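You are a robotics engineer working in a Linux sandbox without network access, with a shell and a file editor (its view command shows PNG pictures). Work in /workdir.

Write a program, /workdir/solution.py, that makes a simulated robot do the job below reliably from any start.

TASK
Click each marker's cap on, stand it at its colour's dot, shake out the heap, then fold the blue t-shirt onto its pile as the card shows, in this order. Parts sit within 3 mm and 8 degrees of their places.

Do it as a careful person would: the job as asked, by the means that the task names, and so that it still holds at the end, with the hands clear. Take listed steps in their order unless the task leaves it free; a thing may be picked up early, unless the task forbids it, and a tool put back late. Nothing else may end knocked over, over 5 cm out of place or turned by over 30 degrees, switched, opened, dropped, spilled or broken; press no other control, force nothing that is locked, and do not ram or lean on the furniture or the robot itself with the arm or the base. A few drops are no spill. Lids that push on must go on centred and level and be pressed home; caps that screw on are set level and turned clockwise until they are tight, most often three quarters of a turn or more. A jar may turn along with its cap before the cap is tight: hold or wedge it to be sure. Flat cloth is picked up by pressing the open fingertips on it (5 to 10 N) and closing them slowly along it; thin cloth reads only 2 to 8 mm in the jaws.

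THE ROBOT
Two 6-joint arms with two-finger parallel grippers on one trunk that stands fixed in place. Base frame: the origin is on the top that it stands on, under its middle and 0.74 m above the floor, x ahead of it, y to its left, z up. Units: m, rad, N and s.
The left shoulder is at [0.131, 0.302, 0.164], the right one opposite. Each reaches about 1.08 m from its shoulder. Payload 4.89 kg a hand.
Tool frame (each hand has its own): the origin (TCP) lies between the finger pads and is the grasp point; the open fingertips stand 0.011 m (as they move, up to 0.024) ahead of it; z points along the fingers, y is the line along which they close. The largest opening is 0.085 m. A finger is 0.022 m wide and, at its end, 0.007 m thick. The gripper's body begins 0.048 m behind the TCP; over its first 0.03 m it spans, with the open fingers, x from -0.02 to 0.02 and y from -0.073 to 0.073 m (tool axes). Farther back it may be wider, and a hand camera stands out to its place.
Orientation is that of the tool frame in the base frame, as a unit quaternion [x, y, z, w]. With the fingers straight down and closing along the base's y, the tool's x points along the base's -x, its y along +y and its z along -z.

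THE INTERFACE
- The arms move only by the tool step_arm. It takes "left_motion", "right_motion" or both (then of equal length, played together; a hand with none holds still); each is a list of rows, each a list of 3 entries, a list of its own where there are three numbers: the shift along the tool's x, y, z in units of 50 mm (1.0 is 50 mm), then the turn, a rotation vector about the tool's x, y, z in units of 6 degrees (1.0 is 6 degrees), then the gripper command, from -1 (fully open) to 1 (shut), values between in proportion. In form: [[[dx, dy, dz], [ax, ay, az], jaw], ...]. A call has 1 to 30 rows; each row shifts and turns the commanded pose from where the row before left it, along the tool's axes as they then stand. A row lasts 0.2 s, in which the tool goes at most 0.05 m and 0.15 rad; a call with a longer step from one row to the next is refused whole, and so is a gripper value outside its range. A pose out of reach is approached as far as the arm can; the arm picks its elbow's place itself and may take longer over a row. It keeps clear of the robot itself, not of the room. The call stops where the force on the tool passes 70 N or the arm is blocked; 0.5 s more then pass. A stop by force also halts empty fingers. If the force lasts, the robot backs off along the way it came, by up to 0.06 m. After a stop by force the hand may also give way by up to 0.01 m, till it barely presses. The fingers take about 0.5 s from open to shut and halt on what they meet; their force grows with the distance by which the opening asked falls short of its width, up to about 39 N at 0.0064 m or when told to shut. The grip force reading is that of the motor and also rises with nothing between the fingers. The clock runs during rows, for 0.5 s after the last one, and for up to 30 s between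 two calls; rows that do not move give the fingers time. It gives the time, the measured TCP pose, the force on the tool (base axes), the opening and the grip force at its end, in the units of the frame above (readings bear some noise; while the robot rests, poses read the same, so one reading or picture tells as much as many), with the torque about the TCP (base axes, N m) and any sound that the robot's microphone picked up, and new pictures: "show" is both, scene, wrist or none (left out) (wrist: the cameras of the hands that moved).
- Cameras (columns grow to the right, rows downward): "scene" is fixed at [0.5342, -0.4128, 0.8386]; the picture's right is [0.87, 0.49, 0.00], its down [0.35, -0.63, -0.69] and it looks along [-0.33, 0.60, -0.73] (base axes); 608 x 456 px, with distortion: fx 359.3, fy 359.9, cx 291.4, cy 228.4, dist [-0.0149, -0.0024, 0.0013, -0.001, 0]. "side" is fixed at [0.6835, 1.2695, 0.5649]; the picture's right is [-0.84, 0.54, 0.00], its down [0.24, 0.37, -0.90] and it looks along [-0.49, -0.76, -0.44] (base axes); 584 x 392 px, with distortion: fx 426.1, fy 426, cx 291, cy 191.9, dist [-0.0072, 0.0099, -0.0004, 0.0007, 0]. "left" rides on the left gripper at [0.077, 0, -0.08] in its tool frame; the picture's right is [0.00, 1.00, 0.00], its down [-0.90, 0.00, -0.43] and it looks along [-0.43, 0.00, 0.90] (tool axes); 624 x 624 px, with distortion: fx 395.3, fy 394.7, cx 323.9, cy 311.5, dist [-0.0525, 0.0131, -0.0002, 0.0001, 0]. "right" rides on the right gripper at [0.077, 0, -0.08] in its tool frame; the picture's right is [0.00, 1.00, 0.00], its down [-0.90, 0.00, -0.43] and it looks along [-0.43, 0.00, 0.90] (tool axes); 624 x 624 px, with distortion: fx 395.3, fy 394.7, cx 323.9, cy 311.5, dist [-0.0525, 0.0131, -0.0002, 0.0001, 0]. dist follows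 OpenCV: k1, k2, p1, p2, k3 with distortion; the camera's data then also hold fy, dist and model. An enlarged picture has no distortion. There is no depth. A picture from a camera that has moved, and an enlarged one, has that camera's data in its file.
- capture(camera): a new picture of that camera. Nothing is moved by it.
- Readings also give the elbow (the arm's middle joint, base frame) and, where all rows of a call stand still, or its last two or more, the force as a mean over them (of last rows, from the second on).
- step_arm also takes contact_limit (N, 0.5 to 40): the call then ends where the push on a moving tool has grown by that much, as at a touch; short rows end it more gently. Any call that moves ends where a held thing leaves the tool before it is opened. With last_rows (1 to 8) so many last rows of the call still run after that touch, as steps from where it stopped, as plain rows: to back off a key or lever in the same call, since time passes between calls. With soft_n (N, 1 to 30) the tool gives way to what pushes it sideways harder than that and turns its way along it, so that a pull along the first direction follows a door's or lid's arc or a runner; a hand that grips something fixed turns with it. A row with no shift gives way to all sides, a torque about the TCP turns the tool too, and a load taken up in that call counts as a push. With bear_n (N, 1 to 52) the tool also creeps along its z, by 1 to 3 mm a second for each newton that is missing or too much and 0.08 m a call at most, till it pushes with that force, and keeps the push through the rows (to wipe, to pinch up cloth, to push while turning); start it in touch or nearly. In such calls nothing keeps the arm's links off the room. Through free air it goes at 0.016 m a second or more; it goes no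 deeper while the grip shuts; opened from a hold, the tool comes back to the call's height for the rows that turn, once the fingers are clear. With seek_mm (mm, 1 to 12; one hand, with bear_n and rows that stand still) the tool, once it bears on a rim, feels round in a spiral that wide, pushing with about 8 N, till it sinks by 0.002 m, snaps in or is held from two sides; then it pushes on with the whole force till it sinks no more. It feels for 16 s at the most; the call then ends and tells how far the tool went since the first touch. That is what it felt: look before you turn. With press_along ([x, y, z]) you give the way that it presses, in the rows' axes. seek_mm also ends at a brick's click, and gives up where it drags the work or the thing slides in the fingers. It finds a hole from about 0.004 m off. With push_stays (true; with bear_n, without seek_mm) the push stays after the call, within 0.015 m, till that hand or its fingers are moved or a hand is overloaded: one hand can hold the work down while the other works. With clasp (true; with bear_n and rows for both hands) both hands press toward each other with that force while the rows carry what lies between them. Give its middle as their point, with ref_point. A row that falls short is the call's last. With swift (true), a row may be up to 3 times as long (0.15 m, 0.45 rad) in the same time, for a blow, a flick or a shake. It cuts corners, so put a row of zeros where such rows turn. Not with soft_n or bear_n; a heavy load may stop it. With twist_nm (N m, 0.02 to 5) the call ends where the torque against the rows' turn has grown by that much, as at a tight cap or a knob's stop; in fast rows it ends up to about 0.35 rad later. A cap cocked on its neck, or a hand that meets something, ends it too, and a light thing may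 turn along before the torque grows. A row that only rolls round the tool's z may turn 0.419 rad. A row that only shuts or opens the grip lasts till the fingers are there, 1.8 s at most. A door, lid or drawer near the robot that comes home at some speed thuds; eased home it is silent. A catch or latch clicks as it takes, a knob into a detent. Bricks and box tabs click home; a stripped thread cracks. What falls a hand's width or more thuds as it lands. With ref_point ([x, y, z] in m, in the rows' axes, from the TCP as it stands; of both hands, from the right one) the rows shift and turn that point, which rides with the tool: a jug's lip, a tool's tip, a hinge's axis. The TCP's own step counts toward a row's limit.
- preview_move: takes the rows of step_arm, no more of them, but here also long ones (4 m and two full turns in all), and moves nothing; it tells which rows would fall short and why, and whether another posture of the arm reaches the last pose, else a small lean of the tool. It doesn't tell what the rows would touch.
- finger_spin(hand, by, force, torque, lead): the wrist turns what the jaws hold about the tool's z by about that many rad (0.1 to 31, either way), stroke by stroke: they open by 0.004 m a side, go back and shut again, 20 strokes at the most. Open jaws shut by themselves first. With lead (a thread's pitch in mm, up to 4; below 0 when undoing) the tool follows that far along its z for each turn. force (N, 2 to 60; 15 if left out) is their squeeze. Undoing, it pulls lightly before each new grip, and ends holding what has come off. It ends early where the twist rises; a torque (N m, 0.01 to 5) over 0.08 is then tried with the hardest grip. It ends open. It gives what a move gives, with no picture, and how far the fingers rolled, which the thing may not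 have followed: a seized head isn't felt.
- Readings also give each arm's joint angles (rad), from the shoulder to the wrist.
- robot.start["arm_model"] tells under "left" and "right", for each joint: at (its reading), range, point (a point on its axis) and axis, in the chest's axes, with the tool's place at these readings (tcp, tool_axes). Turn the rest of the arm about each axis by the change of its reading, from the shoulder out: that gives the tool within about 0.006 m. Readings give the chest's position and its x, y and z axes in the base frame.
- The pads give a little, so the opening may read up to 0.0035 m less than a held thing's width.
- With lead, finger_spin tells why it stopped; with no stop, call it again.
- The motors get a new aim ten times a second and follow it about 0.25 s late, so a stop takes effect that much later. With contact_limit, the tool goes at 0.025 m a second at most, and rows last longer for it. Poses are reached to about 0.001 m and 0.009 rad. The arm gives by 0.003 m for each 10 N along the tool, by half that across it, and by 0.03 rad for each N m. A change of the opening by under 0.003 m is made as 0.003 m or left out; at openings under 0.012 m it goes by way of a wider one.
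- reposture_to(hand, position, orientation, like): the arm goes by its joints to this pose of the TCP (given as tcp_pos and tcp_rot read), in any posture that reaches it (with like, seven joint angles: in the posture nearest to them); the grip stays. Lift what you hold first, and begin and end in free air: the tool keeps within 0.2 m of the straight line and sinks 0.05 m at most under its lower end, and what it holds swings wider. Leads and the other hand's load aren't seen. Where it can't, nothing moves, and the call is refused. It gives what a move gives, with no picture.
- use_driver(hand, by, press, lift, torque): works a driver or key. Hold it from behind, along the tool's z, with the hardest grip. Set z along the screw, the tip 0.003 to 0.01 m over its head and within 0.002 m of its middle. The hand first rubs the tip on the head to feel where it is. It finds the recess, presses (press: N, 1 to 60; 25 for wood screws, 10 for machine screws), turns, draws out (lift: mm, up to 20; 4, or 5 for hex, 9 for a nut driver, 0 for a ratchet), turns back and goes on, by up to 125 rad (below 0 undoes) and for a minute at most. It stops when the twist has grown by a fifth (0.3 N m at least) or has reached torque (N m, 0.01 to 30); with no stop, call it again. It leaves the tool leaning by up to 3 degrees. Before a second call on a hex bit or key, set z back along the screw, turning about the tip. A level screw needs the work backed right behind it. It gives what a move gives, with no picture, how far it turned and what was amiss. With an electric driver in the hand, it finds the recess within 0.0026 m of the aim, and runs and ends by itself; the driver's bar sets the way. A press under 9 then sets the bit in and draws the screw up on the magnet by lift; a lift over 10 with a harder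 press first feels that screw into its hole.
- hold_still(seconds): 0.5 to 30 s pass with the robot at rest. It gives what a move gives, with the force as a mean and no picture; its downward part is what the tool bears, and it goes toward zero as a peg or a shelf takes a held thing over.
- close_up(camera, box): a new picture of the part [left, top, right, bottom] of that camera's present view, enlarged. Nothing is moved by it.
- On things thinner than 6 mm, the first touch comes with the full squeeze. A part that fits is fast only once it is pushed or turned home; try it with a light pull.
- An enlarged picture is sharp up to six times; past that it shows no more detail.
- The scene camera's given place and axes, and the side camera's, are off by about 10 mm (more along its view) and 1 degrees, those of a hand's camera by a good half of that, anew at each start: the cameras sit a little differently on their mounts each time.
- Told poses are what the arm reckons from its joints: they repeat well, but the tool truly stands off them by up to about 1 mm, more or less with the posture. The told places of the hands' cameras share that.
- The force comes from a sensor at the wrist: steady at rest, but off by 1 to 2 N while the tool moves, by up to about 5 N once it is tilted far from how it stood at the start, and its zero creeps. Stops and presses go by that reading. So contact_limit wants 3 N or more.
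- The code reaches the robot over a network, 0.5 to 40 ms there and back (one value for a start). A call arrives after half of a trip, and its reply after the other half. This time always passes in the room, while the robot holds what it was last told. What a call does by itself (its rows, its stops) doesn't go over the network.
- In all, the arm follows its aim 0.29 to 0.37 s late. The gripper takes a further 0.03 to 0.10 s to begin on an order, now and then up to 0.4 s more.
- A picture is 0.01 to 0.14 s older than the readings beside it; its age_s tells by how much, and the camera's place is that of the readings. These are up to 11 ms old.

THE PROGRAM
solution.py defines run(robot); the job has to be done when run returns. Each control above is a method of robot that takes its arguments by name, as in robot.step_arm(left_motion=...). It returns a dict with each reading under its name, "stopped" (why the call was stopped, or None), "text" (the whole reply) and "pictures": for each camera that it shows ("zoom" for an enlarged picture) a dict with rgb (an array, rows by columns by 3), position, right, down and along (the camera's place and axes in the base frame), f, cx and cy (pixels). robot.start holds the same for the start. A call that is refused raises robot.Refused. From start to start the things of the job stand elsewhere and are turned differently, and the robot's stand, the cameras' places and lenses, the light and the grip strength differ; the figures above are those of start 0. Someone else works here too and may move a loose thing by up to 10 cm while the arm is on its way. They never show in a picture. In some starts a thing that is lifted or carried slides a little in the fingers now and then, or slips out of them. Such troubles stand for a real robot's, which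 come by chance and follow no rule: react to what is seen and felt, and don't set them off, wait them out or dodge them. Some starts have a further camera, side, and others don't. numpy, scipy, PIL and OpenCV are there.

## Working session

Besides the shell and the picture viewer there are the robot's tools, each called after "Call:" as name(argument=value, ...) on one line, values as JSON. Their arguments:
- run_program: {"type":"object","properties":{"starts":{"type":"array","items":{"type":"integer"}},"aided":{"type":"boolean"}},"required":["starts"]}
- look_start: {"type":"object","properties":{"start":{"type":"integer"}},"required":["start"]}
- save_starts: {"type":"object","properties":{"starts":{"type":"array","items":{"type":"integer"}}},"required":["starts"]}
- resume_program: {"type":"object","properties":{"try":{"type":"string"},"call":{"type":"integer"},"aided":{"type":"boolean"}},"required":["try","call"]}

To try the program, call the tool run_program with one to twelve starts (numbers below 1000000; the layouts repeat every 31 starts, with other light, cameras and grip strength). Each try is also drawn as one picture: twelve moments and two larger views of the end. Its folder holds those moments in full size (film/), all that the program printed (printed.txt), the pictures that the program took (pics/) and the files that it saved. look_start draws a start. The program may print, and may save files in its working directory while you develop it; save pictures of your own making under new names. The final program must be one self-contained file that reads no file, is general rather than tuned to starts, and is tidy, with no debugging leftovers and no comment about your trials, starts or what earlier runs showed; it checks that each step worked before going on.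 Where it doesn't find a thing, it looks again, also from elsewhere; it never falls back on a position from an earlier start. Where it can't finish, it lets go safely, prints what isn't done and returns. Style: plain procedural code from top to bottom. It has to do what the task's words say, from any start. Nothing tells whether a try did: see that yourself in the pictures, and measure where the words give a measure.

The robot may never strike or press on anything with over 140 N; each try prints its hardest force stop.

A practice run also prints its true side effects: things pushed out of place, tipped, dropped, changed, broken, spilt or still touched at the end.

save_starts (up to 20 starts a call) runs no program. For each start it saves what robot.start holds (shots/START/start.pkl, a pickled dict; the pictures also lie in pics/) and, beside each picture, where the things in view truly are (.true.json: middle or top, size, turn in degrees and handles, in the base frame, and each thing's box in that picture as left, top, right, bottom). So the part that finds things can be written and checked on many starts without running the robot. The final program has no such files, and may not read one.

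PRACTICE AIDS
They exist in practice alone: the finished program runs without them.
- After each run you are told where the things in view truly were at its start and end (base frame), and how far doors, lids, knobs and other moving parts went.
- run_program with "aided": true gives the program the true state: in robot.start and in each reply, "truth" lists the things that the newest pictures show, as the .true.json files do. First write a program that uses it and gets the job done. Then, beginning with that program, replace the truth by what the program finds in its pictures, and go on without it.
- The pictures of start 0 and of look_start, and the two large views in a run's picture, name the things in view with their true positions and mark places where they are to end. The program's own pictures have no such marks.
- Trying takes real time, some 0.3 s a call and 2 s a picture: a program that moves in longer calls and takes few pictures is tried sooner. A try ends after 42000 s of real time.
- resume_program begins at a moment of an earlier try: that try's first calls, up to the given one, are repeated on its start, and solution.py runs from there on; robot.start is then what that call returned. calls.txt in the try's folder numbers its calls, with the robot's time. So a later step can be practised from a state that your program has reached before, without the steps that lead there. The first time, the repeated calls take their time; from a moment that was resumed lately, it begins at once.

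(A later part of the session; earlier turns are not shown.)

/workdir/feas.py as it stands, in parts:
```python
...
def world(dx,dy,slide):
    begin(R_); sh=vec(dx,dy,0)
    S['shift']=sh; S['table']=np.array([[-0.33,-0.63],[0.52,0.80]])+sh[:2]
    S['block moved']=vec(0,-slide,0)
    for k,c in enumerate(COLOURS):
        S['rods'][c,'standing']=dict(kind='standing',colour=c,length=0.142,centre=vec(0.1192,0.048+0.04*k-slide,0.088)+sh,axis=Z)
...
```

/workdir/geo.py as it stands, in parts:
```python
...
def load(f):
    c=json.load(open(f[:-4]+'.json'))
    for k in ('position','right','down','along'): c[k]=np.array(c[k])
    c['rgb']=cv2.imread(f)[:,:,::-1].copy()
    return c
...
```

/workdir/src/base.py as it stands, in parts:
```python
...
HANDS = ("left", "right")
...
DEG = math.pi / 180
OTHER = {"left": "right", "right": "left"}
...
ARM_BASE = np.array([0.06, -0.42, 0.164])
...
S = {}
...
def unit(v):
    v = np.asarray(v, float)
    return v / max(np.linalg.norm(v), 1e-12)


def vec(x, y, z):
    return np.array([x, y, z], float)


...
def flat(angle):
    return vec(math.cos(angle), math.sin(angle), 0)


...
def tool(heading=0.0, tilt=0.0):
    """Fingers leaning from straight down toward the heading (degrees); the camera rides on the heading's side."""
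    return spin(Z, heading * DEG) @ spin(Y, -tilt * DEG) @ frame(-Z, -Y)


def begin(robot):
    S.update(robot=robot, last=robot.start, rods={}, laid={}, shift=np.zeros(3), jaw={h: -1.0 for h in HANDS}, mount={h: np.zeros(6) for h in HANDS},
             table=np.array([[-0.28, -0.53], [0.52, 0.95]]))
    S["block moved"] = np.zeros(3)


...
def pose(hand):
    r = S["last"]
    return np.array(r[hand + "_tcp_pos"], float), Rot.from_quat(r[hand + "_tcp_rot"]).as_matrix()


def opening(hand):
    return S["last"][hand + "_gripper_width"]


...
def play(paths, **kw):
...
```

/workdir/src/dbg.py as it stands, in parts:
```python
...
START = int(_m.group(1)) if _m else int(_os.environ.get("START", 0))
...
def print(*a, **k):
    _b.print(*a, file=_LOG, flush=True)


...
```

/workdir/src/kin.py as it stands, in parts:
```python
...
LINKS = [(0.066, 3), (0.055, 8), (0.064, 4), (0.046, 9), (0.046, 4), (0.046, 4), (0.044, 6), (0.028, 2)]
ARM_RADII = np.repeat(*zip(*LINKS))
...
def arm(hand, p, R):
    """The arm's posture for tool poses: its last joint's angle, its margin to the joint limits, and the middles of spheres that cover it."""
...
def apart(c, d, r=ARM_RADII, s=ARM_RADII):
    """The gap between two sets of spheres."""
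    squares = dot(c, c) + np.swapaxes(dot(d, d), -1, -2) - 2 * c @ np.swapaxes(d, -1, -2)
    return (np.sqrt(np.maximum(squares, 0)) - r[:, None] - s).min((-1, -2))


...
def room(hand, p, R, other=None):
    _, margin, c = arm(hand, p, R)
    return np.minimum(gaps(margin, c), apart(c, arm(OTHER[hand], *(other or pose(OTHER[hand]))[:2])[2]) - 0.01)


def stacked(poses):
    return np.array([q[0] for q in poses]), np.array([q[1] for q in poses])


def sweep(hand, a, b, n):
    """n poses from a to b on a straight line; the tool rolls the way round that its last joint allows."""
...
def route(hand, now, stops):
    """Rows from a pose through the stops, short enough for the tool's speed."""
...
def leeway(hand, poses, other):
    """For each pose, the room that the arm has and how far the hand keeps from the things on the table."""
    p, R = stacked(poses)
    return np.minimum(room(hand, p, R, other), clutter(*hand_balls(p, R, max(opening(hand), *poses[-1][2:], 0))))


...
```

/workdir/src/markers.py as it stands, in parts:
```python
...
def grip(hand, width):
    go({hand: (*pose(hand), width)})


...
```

View /workdir/tmp/a.png

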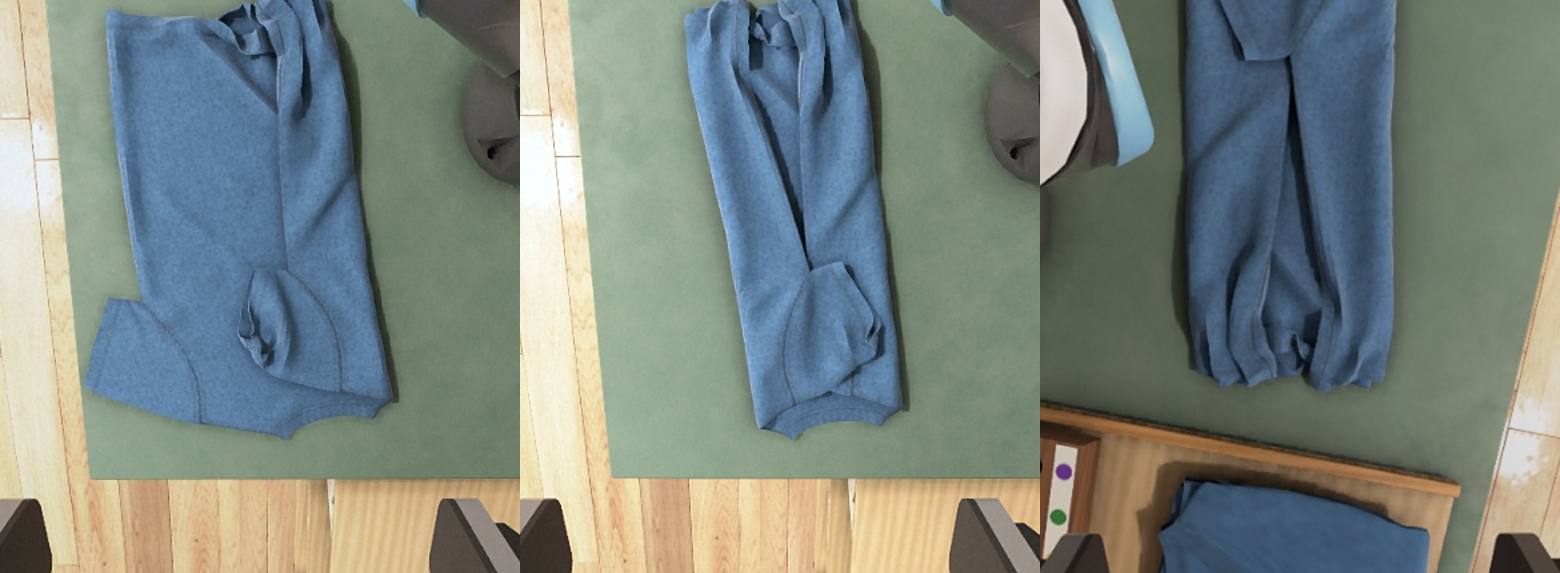

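```bash
cd /workdir && cat > src/c1.py <<'EOF'


def run(robot):
    import re, pickle
    begin(robot)
    rng = np.random.default_rng(START)
    S["table"] = np.array([[-0.28, -0.53], [0.52, 0.7]])
    names = np.repeat(np.arange(8), [k for _, k in LINKS])
    data, counts = [], {}

    def random_poses(hand, n, zmin):
        p = rng.uniform([-0.1, -0.3, zmin], [0.58, 0.82, 0.5], (n, 3)) * [1, 1 if hand == "left" or rng.random() < 0.7 else -1, 1]
        return p, np.array([tool(h, t) for h, t in rng.uniform([0, -30], [360, 60], (n, 2))])

    def nearest(hand, p, R):
        _, margin, c = arm(hand, p, R)
        d = arm(OTHER[hand], *pose(OTHER[hand]))[2]
        D = np.linalg.norm(c[:, :, None] - d, axis=-1) - ARM_RADII[:, None] - ARM_RADII
        E = np.linalg.norm(c[:, 24:, None] - c[:, None, :11], axis=-1) - ARM_RADII[24:, None] - ARM_RADII[:11]
        mast = np.hypot(c[..., 0], c[..., 1]) - ARM_RADII - np.where(c[..., 2] < 0.14, 0.055, 0.028)
        return D, E, mast, margin

    for round_ in range(22):
        for hand in HANDS:
            p, R = random_poses(hand, 200, 0.14)
            for k in np.flatnonzero(room(hand, p, R) > 0.05)[:8]:
                path = route(hand, pose(hand), [(p[k], R[k])])
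                if leeway(hand, path, pose(OTHER[hand])).min() > 0.04:
                    play({hand: path})
                    break
        for trial in range(26):
            hand = HANDS[trial % 2]
            P, Q = random_poses(hand, 14, 0.03)
            best = None
            for goal in zip(P, Q):
                path = sweep(hand, pose(hand), goal, 90)
                D, E, mast, margin = nearest(hand, *stacked(path))
                g = np.stack([D.min((1, 2)), E.min((1, 2)), mast.min(1), np.where(margin < -0.1, -1, 1)], 1)
                hit = np.flatnonzero(g.min(1) < -0.02)
                if not len(hit):
                    continue
                k, kind = hit[0], g[hit[0]].argmin()
                key = (kind, *(names[i + 24 * (kind == 1) * (n == 0)] for n, i in enumerate(np.unravel_index([D, E, mast, D][kind][k].argmin(), [D, E, mast, D][kind][k].shape)))) if kind < 3 else (3,)
                first = max(1, np.flatnonzero(np.r_[g[:k + 1, :3].min(1), -1] < 0.07)[0] if kind < 3 else k - 25)
                if first < k and (best is None or counts.get(key, 0) < best[0]):
                    best = (counts.get(key, 0), key, path, first, k)
            if best is None:
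                continue
            _, key, path, first, k = best
            counts[key] = counts.get(key, 0) + 1
            idx = np.unique(np.r_[np.linspace(0, first, 6).astype(int)[1:], np.linspace(first, k, 25).astype(int)])
            rows, (p, R) = [], pose(hand)
            for i in idx:
                q, Qq = path[i]
                rows.append([(R.T @ (q - p) / 0.05).tolist(), (Rot.from_matrix(R.T @ Qq).as_rotvec() / (6 * DEG)).tolist(), -1.0 if START % 2 else 1.0])
                p, R = q, Qq
            try:
                r = robot.preview_move(**{hand + "_motion": rows})
            except robot.Refused as e:
                continue
            data.append(dict(hand=hand, poses=[path[i] for i in idx], other=pose(OTHER[hand]), text=r["text"], width=(opening(hand), opening(OTHER[hand]))))
        if START % 2 == 0:
            grip("left", 0.0); grip("right", 0.0)
        pickle.dump(data, open("cal.pkl", "wb"))
EOF
./mk.sh base.py kin.py cam.py dbg.py rods.py markers.py c1.py
```

```text
(no output)
```

Call:
run_program(starts=[31,32], aided=true)

```text
start 31: the program ran to its end; ended at 241 s after 620 calls; force stops 0; side effects: none; picture: runs/016_start31/film.png
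truly, at the start (base frame, m): red marker middle [0.34, -0.121, 0.017], turned 105.0 degrees; yellow marker middle [0.45, -0.121, 0.017], turned 105.0 degrees; green marker middle [0.285, -0.121, 0.017], turned 105.0 degrees; purple marker middle [0.395, -0.121, 0.017], turned 105.0 degrees; red marker cap middle [0.172, -0.002, 0.019], turned 171.0 degrees; yellow marker cap middle [0.1, -0.115, 0.019], turned -92.0 degrees; green marker cap middle [0.25, -0.17, 0.019], turned -82.0 degrees; purple marker cap middle [0.097, -0.161, 0.019], turned 22.0 degrees; blue t-shirt middle [0.051, 0.949, -0.005], its own corners (two of the hem, then the upper outer ends) [[0.031, 0.87, -0.038], [0.027, 0.948, -0.039], [0.151, 0.946, -0.039], [-0.032, 0.903, -0.037]], the middle of its top edge [0.12, 1.029, -0.038], 17% lying open; folded blue t-shirt middle [0.35, 0.081, 0.04], turned 91.0 degrees; folded blue t-shirt middle [0.342, 0.076, 0.019], turned 89.0 degrees; class board middle [0.285, -0.002, 0.011], turned 90.0 degrees; marker block middle [0.127, 0.108, 0.029], turned 90.0 degrees
truly, at the end (base frame, m): red marker middle [0.34, -0.121, 0.017], turned 105.0 degrees; yellow marker middle [0.45, -0.121, 0.017], turned 105.0 degrees; green marker middle [0.285, -0.121, 0.017], turned 105.0 degrees; purple marker middle [0.395, -0.121, 0.017], turned 105.0 degrees; red marker cap middle [0.172, -0.002, 0.019], turned 171.0 degrees; yellow marker cap middle [0.1, -0.115, 0.019], turned -92.0 degrees; green marker cap middle [0.25, -0.17, 0.019], turned -82.0 degrees; purple marker cap middle [0.097, -0.161, 0.019], turned 22.0 degrees; blue t-shirt middle [0.051, 0.949, -0.005], its own corners (two of the hem, then the upper outer ends) [[0.031, 0.87, -0.038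], [0.027, 0.948, -0.039], [0.151, 0.946, -0.039], [-0.032, 0.903, -0.037]], the middle of its top edge [0.12, 1.029, -0.038], 17% lying open; marker block middle [0.127, 0.108, 0.029], turned 90.0 degrees; folded blue t-shirt middle [0.35, 0.081, 0.04], turned 91.0 degrees; folded blue t-shirt middle [0.342, 0.076, 0.019], turned 89.0 degrees; class board middle [0.285, -0.002, 0.011], turned 90.0 degrees; folding card middle [-0.204, 0.205, 0.133], turned 93.0 degrees

start 32: the program ran to its end; ended at 314 s after 660 calls; force stops 0; side effects: none; picture: runs/016_start32/film.png
truly, at the start (base frame, m): red marker middle [0.34, -0.121, 0.017], turned 104.0 degrees; yellow marker middle [0.45, -0.121, 0.017], turned 104.0 degrees; green marker middle [0.285, -0.121, 0.017], turned 104.0 degrees; purple marker middle [0.395, -0.121, 0.017], turned 104.0 degrees; red marker cap middle [0.175, -0.004, 0.018], turned 82.0 degrees; yellow marker cap middle [0.137, -0.036, 0.018], turned -166.0 degrees; green marker cap middle [0.228, -0.165, 0.019], turned 161.0 degrees; purple marker cap middle [0.03, -0.103, 0.01], turned -60.0 degrees; blue t-shirt middle [0.052, 0.956, -0.005], its own corners (two of the hem, then the upper outer ends) [[0.037, 0.877, -0.038], [0.029, 0.954, -0.039], [0.152, 0.96, -0.039], [-0.028, 0.905, -0.037]], the middle of its top edge [0.116, 1.041, -0.038], 17% lying open; folded blue t-shirt middle [0.35, 0.081, 0.04], turned 91.0 degrees; folded blue t-shirt middle [0.342, 0.076, 0.019], turned 89.0 degrees; class board middle [0.285, -0.002, 0.011], turned 90.0 degrees
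truly, at the end (base frame, m): red marker middle [0.34, -0.121, 0.017], turned 104.0 degrees; yellow marker middle [0.45, -0.121, 0.017], turned 104.0 degrees; green marker middle [0.285, -0.121, 0.017], turned 104.0 degrees; purple marker middle [0.395, -0.121, 0.017], turned 104.0 degrees; red marker cap middle [0.175, -0.004, 0.018], turned 82.0 degrees; yellow marker cap middle [0.137, -0.036, 0.018], turned -166.0 degrees; green marker cap middle [0.228, -0.165, 0.019], turned 161.0 degrees; purple marker cap middle [0.03, -0.103, 0.01], turned -60.0 degrees; blue t-shirt middle [0.052, 0.956, -0.005], its own corners (two of the hem, then the upper outer ends) [[0.037, 0.877, -0.038], [0.029, 0.954, -0.039], [0.152, 0.96, -0.039], [-0.028, 0.905, -0.037]], the middle of its top edge [0.116, 1.041, -0.038], 17% lying open; folded blue t-shirt middle [0.35, 0.081, 0.04], turned 91.0 degrees; folded blue t-shirt middle [0.342, 0.076, 0.019], turned 89.0 degrees; class board middle [0.285, -0.002, 0.011], turned 90.0 degrees; marker block middle [0.127, 0.108, 0.029], turned 90.0 degrees; rag middle [0.099, 1.164, -0.015], its own corners [[0.035, 1.141, -0.032], [0.099, 1.082, -0.021], [0.046, 1.125, 0.019], [0.112, 1.276, -0.039]], 21% lying open
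```

```bash
cd /workdir && python3 - <<'EOF'
import pickle,re,collections
D=sum([pickle.load(open(f'runs/016_start{s}/cal.pkl','rb')) for s in (31,32)],[])
print(len(D))
for d in D[:3]: print(d['text'][:420]); print('--')
C=collections.Counter()
for d in D:
    m=re.search(r'row (\d+): ([^;)]*)',d['text'])
    C[re.sub(r'[\d.]+','#',m.group(2)) if m else 'none']+=1
print(C)
EOF
```

```text
1139
left hand would fall short: row 11, 12 (row 11: the arm would meet the other arm; short by 0.011 m and 0.017 rad; no clear posture reaches the last pose from here; it does with the tool turned by [-0.157, 0.157, 0.14] rad about the base axes)
--
right hand would fall short: row 14, 15, 16, 17, 18 (row 14: the arm would meet the robot's body; short by 0.004 m and 0.052 rad; no clear posture reaches the last pose from here; it does with the tool turned by [-0.227, 0.087, -0.087] rad about the base axes)
--
left hand would fall short: row 10, 11, 12, 13, 14 (row 10: the arm would meet the other arm; short by 0.007 m and 0.035 rad; no clear posture reaches the last pose from here; it does with the tool turned by [-0.227, 0.087, 0.087] rad about the base axes)
--
Counter({'the arm would meet the other arm': 732, 'none': 215, "the arm would meet the robot's body": 158, 'joint # at its end (# is at the shoulder': 20, "the arm can't take that pose from this posture": 14})
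```

```bash
cd /workdir && cat > cal.py <<'EOF'
from feas import *
import re, collections
world(0,0,0)
D=sum([pickle.load(open(f'runs/016_start{s}/cal.pkl','rb')) for s in (31,32)],[])
LN='housing upper elbow fore knuckle link hand cam'.split()
def balls(hand,p,R,w):
    c=arm(hand,p,R)[2]
    ex=np.array([(0,s*(0.03+0.25*w),-0.05) for s in (1,-1)]+[(0,s*(w/2+0.005),0.0) for s in (1,-1)])
    return np.vstack([c,p+ex@R.T])
names=sum([[n]*k for n,(_,k) in zip(LN,LINKS)],[])+['knuck2']*2+['tip']*2
RAD=np.r_[ARM_RADII,0.025,0.025,0.015,0.015]
items=[]
for d in D:
    m=re.search(r'\(row (\d+): ([^;)]*)',d['text'])
    k=int(m.group(1))-1 if m else len(d['poses'])
    why='none' if not m else 'other' if 'other arm' in m.group(2) else 'body' if 'body' in m.group(2) else 'limit'
    h=d['hand']; o=balls(OTHER[h],*d['other'],d['width'][1])
    items.append(dict(why=why,k=k,h=h,o=o,ok=[balls(h,*q,d['width'][0]) for q in d['poses'][max(0,k-3):k]],bad=balls(h,*d['poses'][k],d['width'][0]) if m else None,pose=d['poses'][min(k,len(d['poses'])-1)],text=m and m.group(2),w=d['width']))
if __name__=='__main__':
    T=collections.defaultdict(list)
    for it in items:
        if it['why']=='other' and it['k']>4:
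            M=np.linalg.norm(it['bad'][:,None]-it['o'],axis=2)-RAD[:,None]-RAD
            i,j=np.unravel_index(M.argmin(),M.shape); T[tuple(sorted((names[i],names[j])))].append(M.min())
    for k,v in sorted(T.items()):
        if len(v)>3: print(k,len(v),np.round(np.percentile(v,[0,50,100])*1000).astype(int),end='; ')
    print(); T=collections.defaultdict(list)
    for it in items:
        if it['why']=='body':
            c=it['bad']; M=np.linalg.norm(c[24:,None]-c[:20],axis=2)-RAD[24:,None]-RAD[:20]; M[:10,11:]=9
            i,j=np.unravel_index(M.argmin(),M.shape)
            mast=np.hypot(c[:,0],c[:,1])-RAD-0.028; base=np.hypot(np.hypot(c[20:,0]-.06,abs(c[20:,1])-.42),np.maximum(c[20:,2]-.17,0))-RAD[20:]-.07
            o=min([(M.min(),(names[i+24],names[j])),(mast.min(),(names[mast.argmin()],'mast','low' if c[mast.argmin(),2]<0.17 else 'high')),(base.min(),(names[20+base.argmin()],'base'))])
            T[o[1]].append(o[0])
    for k,v in sorted(T.items()): print(k,len(v),np.round(np.percentile(v,[0,50,100])*1000).astype(int),end='; ')
    print()
    print([(it['text'][:8],round(float(arm(it['h'],*it['pose'])[1]),2)) for it in items if it['why']=='limit'])
EOF
python3 cal.py
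```

```text
('cam', 'elbow') 20 [-29  -2  36]; ('cam', 'fore') 7 [-29 -21   6]; ('cam', 'hand') 23 [-27 -20   4]; ('cam', 'housing') 8 [-21  -7  11]; ('cam', 'knuck2') 6 [-38 -28   5]; ('cam', 'knuckle') 11 [-24 -14  13]; ('cam', 'link') 41 [-27 -21  -4]; ('cam', 'tip') 7 [-28 -10   1]; ('cam', 'upper') 51 [-44   8  33]; ('elbow', 'elbow') 4 [11 11 22]; ('elbow', 'hand') 69 [-11  21  47]; ('elbow', 'knuck2') 4 [ 1 10 49]; ('elbow', 'knuckle') 19 [-2  6 30]; ('elbow', 'link') 72 [-12  13  35]; ('fore', 'hand') 19 [-24  -6  33]; ('fore', 'link') 7 [-12  -7  15]; ('hand', 'hand') 29 [-21  -8  24]; ('hand', 'housing') 4 [-6 -1 28]; ('hand', 'knuck2') 22 [-36  -9   5]; ('hand', 'knuckle') 21 [-17 -11   9]; ('hand', 'link') 58 [-21 -10  13]; ('hand', 'tip') 15 [-33 -14   1]; ('hand', 'upper') 21 [-27   6  32]; ('housing', 'knuck2') 24 [-9  9 24]; ('housing', 'tip') 13 [-8  7 15]; ('knuck2', 'knuckle') 8 [-11  15  23]; ('knuck2', 'link') 10 [-18  -4   9]; ('knuck2', 'upper') 46 [-10   9  39]; ('knuckle', 'knuckle') 4 [-1  3  6]; ('knuckle', 'link') 12 [-20  -6  12]; ('knuckle', 'upper') 6 [-16  -4  25]; ('link', 'link') 21 [-29 -18 -11]; ('link', 'upper') 30 [-20   8  31]; ('tip', 'upper') 8 [-15  -2  35]; 
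('cam', 'housing') 29 [-27  -4  12]; ('cam', 'mast', 'high') 1 [-8 -8 -8]; ('elbow', 'mast', 'high') 15 [-30  10  57]; ('hand', 'housing') 1 [-4 -4 -4]; ('hand', 'mast', 'high') 1 [-17 -17 -17]; ('hand', 'mast', 'low') 1 [-11 -11 -11]; ('knuck2', 'base') 1 [10 10 10]; ('knuck2', 'housing') 14 [-20  10  38]; ('knuck2', 'mast', 'high') 4 [-36 -36 -25]; ('knuck2', 'upper') 1 [13 13 13]; ('link', 'upper') 29 [12 16 22]; ('tip', 'base') 1 [13 13 13]; ('tip', 'housing') 55 [-15  11  31]; ('tip', 'mast', 'high') 1 [-16 -16 -16]; ('tip', 'mast', 'low') 1 [1 1 1]; ('tip', 'upper') 3 [ 6  7 18]; 
[('joint 6 ', -0.14), ('the arm ', 0.09), ('the arm ', 0.37), ('the arm ', 0.26), ('the arm ', 0.3), ('joint 1 ', 0.32), ('joint 1 ', 0.42), ('joint 1 ', 0.45), ('joint 6 ', -0.12), ('the arm ', 0.48), ('joint 1 ', 0.45), ('joint 1 ', 0.38), ('joint 1 ', 0.42), ('joint 1 ', 0.35), ('the arm ', 0.19), ('the arm ', 0.47), ('joint 1 ', 0.37), ('the arm ', 0.54), ('joint 1 ', 0.48), ('joint 1 ', 0.53), ('joint 1 ', 0.47), ('joint 1 ', 0.27), ('joint 6 ', -0.08), ('the arm ', 0.44), ('the arm ', 0.5), ('joint 1 ', 0.43), ('the arm ', 0.37), ('the arm ', 0.47), ('joint 6 ', -0.13), ('joint 6 ', -0.14), ('the arm ', 0.46), ('joint 6 ', -0.12), ('joint 6 ', -0.08), ('the arm ', 0.31)]
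```

```bash
cd /workdir && cat > cal2.py <<'EOF'
from feas import *
import re, collections
world(0,0,0)
D=sum([pickle.load(open(f'runs/016_start{s}/cal.pkl','rb')) for s in (31,32)],[])
def frames(hand,p,R):
    mirror = vec(1, 1 if hand == "right" else -1, 1)
    x,y,z,p=R[:,0]*mirror,R[:,1]*mirror,R[:,2]*mirror,p*mirror
    wrist=p-0.242*z; to=wrist-ARM_BASE
    swing=math.atan2(to[1],to[0])-math.asin(min(1,0.134/math.hypot(to[0],to[1])))
    out,side=flat(swing),flat(swing+math.pi/2); link=unit(np.cross(z,side)); kn=wrist-0.1*link
    far,high=(kn-ARM_BASE)@out,kn[2]-ARM_BASE[2]
    bend=math.acos(np.clip((far**2+high**2-.425**2-.392**2)/(2*.425*.392),-1,1))
    lift=math.atan2(far,high)-math.atan2(.392*math.sin(bend),.425+.392*math.cos(bend))
    up=math.sin(lift)*out+math.cos(lift)*Z; fo=math.sin(lift+bend)*out+math.cos(lift+bend)*Z
    F=np.array([[ARM_BASE,up,side,0*X],[ARM_BASE+.425*up,fo,side,0*X],[kn,link,side,0*X],[wrist,link,z,0*X],[p,x,y,z],[ARM_BASE,Z,side,0*X]])*mirror
    return F,swing,math.hypot(to[0],to[1])
# frame, a(3), b(3), r, n
CAP=[(0,(0,.06,0),(0,.16,0),.066,3),(0,(0,.138,0),(.425,.138,0),.055,9),(0,(.425,.06,0),(.425,.16,0),.064,3),(1,(0,0,0),(0,.06,0),.064,2),(1,(0,.007,0),(.392,.007,0),.046,9),
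     (1,(.392,-.02,0),(.392,.04,0),.046,2),(2,(-.02,0,0),(.04,0,0),.046,2),(3,(0,-.02,0),(0,.152,0),.044,6),(4,(.05,0,-.1),(.08,0,-.09),.028,2),(4,(0,-.045,-.05),(0,.045,-.05),.025,3),(4,(0,-.035,0),(0,.035,0),.015,3),(5,(-.12,0,0),(0.02,0,0),.07,3)]
NAME='housing upper elbowU elbowF fore knuckleF knuckle hand cam body tips foot'.split()
x0=np.array([np.r_[a,b,r] for _,a,b,r,_ in CAP]); fi=np.repeat([c[0] for c in CAP],[c[4] for c in CAP]); ci=np.repeat(np.arange(len(CAP)),[c[4] for c in CAP]); tt=np.concatenate([np.linspace(0,1,c[4]) for c in CAP])
def spheres(F,x):
    loc=x[ci,:3]*(1-tt[:,None])+x[ci,3:6]*tt[:,None]
    G_=F[:,fi]; return G_[:,:,0]+np.einsum('sk,nskj->nsj',loc,G_[:,:,1:]),x[ci,6]
A=[];B=[];lab=[];lim=[]
for d in D:
    m=re.search(r'\(row (\d+): ([^;)]*)',d['text']); k=int(m.group(1))-1 if m else len(d['poses'])
    why='none' if not m else 'other' if 'other arm' in m.group(2) else 'body' if 'body' in m.group(2) else 'limit'
    h=d['hand']; o=frames(OTHER[h],*d['other'])[0]
    if why=='limit': lim.append((m.group(2)[:8],*np.round(frames(h,*d['poses'][k])[1:],2).tolist()))
    if why in('other','body'): A.append(frames(h,*d['poses'][k])[0]);B.append(o);lab.append(1 if why=='other' else 2)
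    if k>0: A.append(frames(h,*d['poses'][k-1])[0]);B.append(o);lab.append(0)
A,B,lab=map(np.array,(A,B,lab))
print(sorted(set(lim)))
own=np.isin(ci,[6,7,8,9,10]); inner=np.isin(ci,[0,1,11])
def G2(x,e):
    c,r=spheres(A,x); d,_=spheres(B,x)
    other=apart(c,d,r,r)
    body=apart(c[:,own],c[:,inner],r[own],r[inner])-e[0]
    mast=(np.hypot(c[...,0],c[...,1])-r-e[1]).min(1)
    return other,np.minimum(body,mast)
def res(v):
    x=v[:-2].reshape(-1,7); o,b=G2(x,v[-2:])
    r=np.where(lab==0,np.minimum(np.minimum(o,b),0),2*np.maximum(np.where(lab==1,o,b),0))
    return np.r_[r,0.12*(v[:-2]-x0.ravel())]
if __name__=='__main__':
    f=least_squares(res,np.r_[x0.ravel(),0,0.028],diff_step=None,max_nfev=30,loss='soft_l1',f_scale=0.004)
    x=f.x[:-2].reshape(-1,7)
    for n,r in zip(NAME,x): print(n,r)
    print(f.x[-2:])
    o,b=G2(x,f.x[-2:])
    print('bad other',np.percentile(o[lab==1],[5,50,90,99,100]),'bad body',np.percentile(b[lab==2],[5,50,90,99,100]),'ok',np.percentile(np.minimum(o,b)[lab==0],[0,1,10,50]))
EOF
time python3 cal2.py
```

```text
[('joint 1 ', -3.89, 0.05), ('joint 1 ', -3.6, 0.03), ('joint 1 ', -3.59, 0.12), ('joint 1 ', -3.26, 0.13), ('joint 1 ', -3.23, 0.05), ('joint 1 ', -3.19, 0.15), ('joint 1 ', -3.18, 0.11), ('joint 1 ', -3.11, 0.08), ('joint 1 ', -3.11, 0.15), ('joint 1 ', -2.98, 0.12), ('joint 1 ', -2.95, 0.05), ('joint 1 ', -2.92, 0.12), ('joint 1 ', -2.88, 0.11), ('joint 6 ', -2.14, 0.37), ('joint 6 ', -1.5, 0.25), ('joint 6 ', -1.23, 0.36), ('joint 6 ', -0.59, 0.54), ('joint 6 ', -0.42, 0.3), ('joint 6 ', -0.19, 0.19), ('joint 6 ', 0.98, 0.61), ('the arm ', -3.12, 0.01), ('the arm ', -2.76, 0.13), ('the arm ', -2.64, 0.13), ('the arm ', -2.52, 0.12), ('the arm ', -2.48, 0.13), ('the arm ', -2.37, 0.12), ('the arm ', -2.36, 0.13), ('the arm ',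 -2.31, 0.13), ('the arm ', -2.14, 0.13), ('the arm ', -2.02, 0.13), ('the arm ', -0.76, 0.12), ('the arm ', -0.76, 0.13), ('the arm ', -0.34, 0.13)]
housing [ 0.013  0.065  0.     0.01   0.141 -0.     0.091]
upper [-0.035  0.149  0.     0.436  0.098 -0.     0.069]
elbowU [ 0.414  0.082 -0.     0.395  0.16   0.     0.087]
elbowF [-0.014  0.013 -0.    -0.     0.06   0.     0.051]
fore [ 0.003  0.005  0.     0.398 -0.     0.     0.045]
knuckleF [0.411 0.001 0.    0.414 0.01  0.    0.053]
knuckle [-0.012 -0.01  -0.     0.068 -0.011 -0.     0.052]
hand [-0.001 -0.025  0.     0.008  0.161 -0.     0.041]
cam [ 0.036 -0.006 -0.102  0.078  0.001 -0.1    0.017]
body [-0.003 -0.058 -0.051 -0.005  0.061 -0.049  0.011]
tips [ 0.004 -0.053  0.016  0.006  0.036  0.002  0.002]
foot [-0.12   0.    -0.     0.018 -0.001  0.     0.066]
[-0.001  0.005]
bad other [-0.018 -0.005  0.003  0.012  0.019] bad body [-0.026 -0.006  0.004  0.022  0.044] ok [-0.041 -0.025 -0.007  0.002]
real	2m8.051s
user	1m45.892s
sys	0m24.244s
```

```bash
cd /workdir && ls && ls src && wc -l src/* && cat mk.sh && cat src/base.py
```

```text
cal.py
cal2.py
chk.py
dry.py
dry2.py
drym.py
fake.py
feas.py
feas2.py
geo.py
mk.sh
off.py
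pics
runs
shots
solution.py
src
start0
stats.py
t1.py
t2.py
t3.py
t4.py
t5.py
t6.py
t7.py
tmp
tools.py
tsee.py
vis.py
base.py
c1.py
cam.py
cloth.py
cloth_v1.py
dbg.py
fold.py
kin.py
kin_old.py
kin_v1.py
markers.py
rods.py
see.py
x1.py
x2.py
x3.py
x4.py
x5.py
y1.py
y2.py
y3.py
z1.py
z2.py
   138 src/base.py
    64 src/c1.py
   115 src/cam.py
   123 src/cloth.py
   149 src/cloth_v1.py
    86 src/dbg.py
   159 src/fold.py
   166 src/kin.py
    67 src/kin_old.py
   125 src/kin_v1.py
   296 src/markers.py
    96 src/rods.py
   111 src/see.py
    20 src/x1.py
    18 src/x2.py
    52 src/x3.py
    48 src/x4.py
   134 src/x5.py
    17 src/y1.py
    17 src/y2.py
    39 src/y3.py
    92 src/z1.py
    52 src/z2.py
  2184 total
#!/bin/bash
cd /workdir/src; cat "$@" > ../solution.py
import itertools
import math
import numpy as np
import cv2
from scipy import ndimage
from scipy.optimize import least_squares
from scipy.spatial.transform import Rotation as Rot

HANDS = ("left", "right")
X, Y, Z = np.eye(3)
DEG = math.pi / 180
OTHER = {"left": "right", "right": "left"}
OPEN = 0.085
ARM_BASE = np.array([0.06, -0.42, 0.164])
CAMERA = np.array([0.077, 0.0, -0.08])
COLOURS = ("red", "yellow", "green", "purple")
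BLOCK_TOP = 0.049
S = {}


class Stuck(Exception):
    pass


def unit(v):
    v = np.asarray(v, float)
    return v / max(np.linalg.norm(v), 1e-12)


def vec(x, y, z):
    return np.array([x, y, z], float)


def at(p, z):
    return vec(p[0], p[1], z)


def flat(angle):
    return vec(math.cos(angle), math.sin(angle), 0)


def spin(axis, angle):
    return cv2.Rodrigues(unit(axis) * angle)[0]


def frame(z, y):
    z = unit(z)
    y = np.asarray(y, float)
    y = unit(y - z * (y @ z))
    return np.column_stack([np.cross(y, z), y, z])


def tool(heading=0.0, tilt=0.0):
    """Fingers leaning from straight down toward the heading (degrees); the camera rides on the heading's side."""
    return spin(Z, heading * DEG) @ spin(Y, -tilt * DEG) @ frame(-Z, -Y)


def begin(robot):
    S.update(robot=robot, last=robot.start, rods={}, laid={}, shift=np.zeros(3), jaw={h: -1.0 for h in HANDS}, mount={h: np.zeros(6) for h in HANDS},
             table=np.array([[-0.28, -0.53], [0.52, 0.95]]))
    S["block moved"] = np.zeros(3)


def call(name, **kw):
    reply = getattr(S["robot"], name)(**kw)
    if "left_tcp_pos" in reply:
        S["last"] = reply
    return reply


def pose(hand):
    r = S["last"]
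    return np.array(r[hand + "_tcp_pos"], float), Rot.from_quat(r[hand + "_tcp_rot"]).as_matrix()


def opening(hand):
    return S["last"][hand + "_gripper_width"]


def force(hand):
    return np.array(S["last"][hand + "_contact_force"], float)


def jaw_of(width):
    return float(np.clip(1 - 2 * width / OPEN, -1, 1))


def tip_ahead(width):
    return float(np.interp(width, [0, 0.02, 0.04, 0.06, OPEN], [0.0235, 0.024, 0.022, 0.018, 0.010]))


def line(a, b, n):
    (p, R), (q, Q) = a[:2], b[:2]
    w = Rot.from_matrix(R.T @ Q).as_rotvec()
    return [(p + (q - p) * k / n, R @ Rot.from_rotvec(w * k / n).as_matrix(), *b[2:]) for k in range(1, n + 1)]


def rows_between(a, b, step, turn):
    return int(max(1, math.ceil(np.linalg.norm(b[0] - a[0]) / step), math.ceil(Rot.from_matrix(a[1].T @ b[1]).magnitude() / turn)))


def play(paths, **kw):
    count = max(len(p) for p in paths.values())
    rows = {}
    for hand, path in paths.items():
        path = list(path) + [path[-1]] * (count - len(path))
        p, R = pose(hand)
        rows[hand] = []
        for q, Q, *width in path:
            if width:
                S["jaw"][hand] = jaw_of(width[0])
            rows[hand].append([(R.T @ (q - p) / 0.05).tolist(), (Rot.from_matrix(R.T @ Q).as_rotvec() / (6 * DEG)).tolist(), S["jaw"][hand]])
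            p, R = q, Q
    for i in range(0, count, 30):
        reply = call("step_arm", **{h + "_motion": r[i:i + 30] for h, r in rows.items()}, **kw)
        if reply["stopped"]:
            print("stopped:", reply["stopped"])
            break
    return reply


def through(stops, step=0.048, turn=0.145):
    """Rows for both hands through a list of stops; each stop maps hands to (place, axes[, opening])."""
    hands = [h for h in HANDS if any(h in s for s in stops)]
    now = {h: pose(h) for h in hands}
    paths = {h: [] for h in hands}
    for stop in stops:
        goal = {h: (np.array(stop[h][0], float), *stop[h][1:]) if h in stop else now[h][:2] for h in hands}
        n = max(rows_between(now[h], goal[h], stop.get("step", step), turn) for h in hands)
        for h in hands:
            paths[h] += line(now[h], goal[h], max(n, stop.get("rows", 1)))
        now = goal
    return paths


def go(*stops, step=0.048, turn=0.145, **kw):
    goal = {h: kw.pop(h) for h in HANDS if h in kw}
    return play(through(list(stops) or [goal], step, turn), **kw)
```

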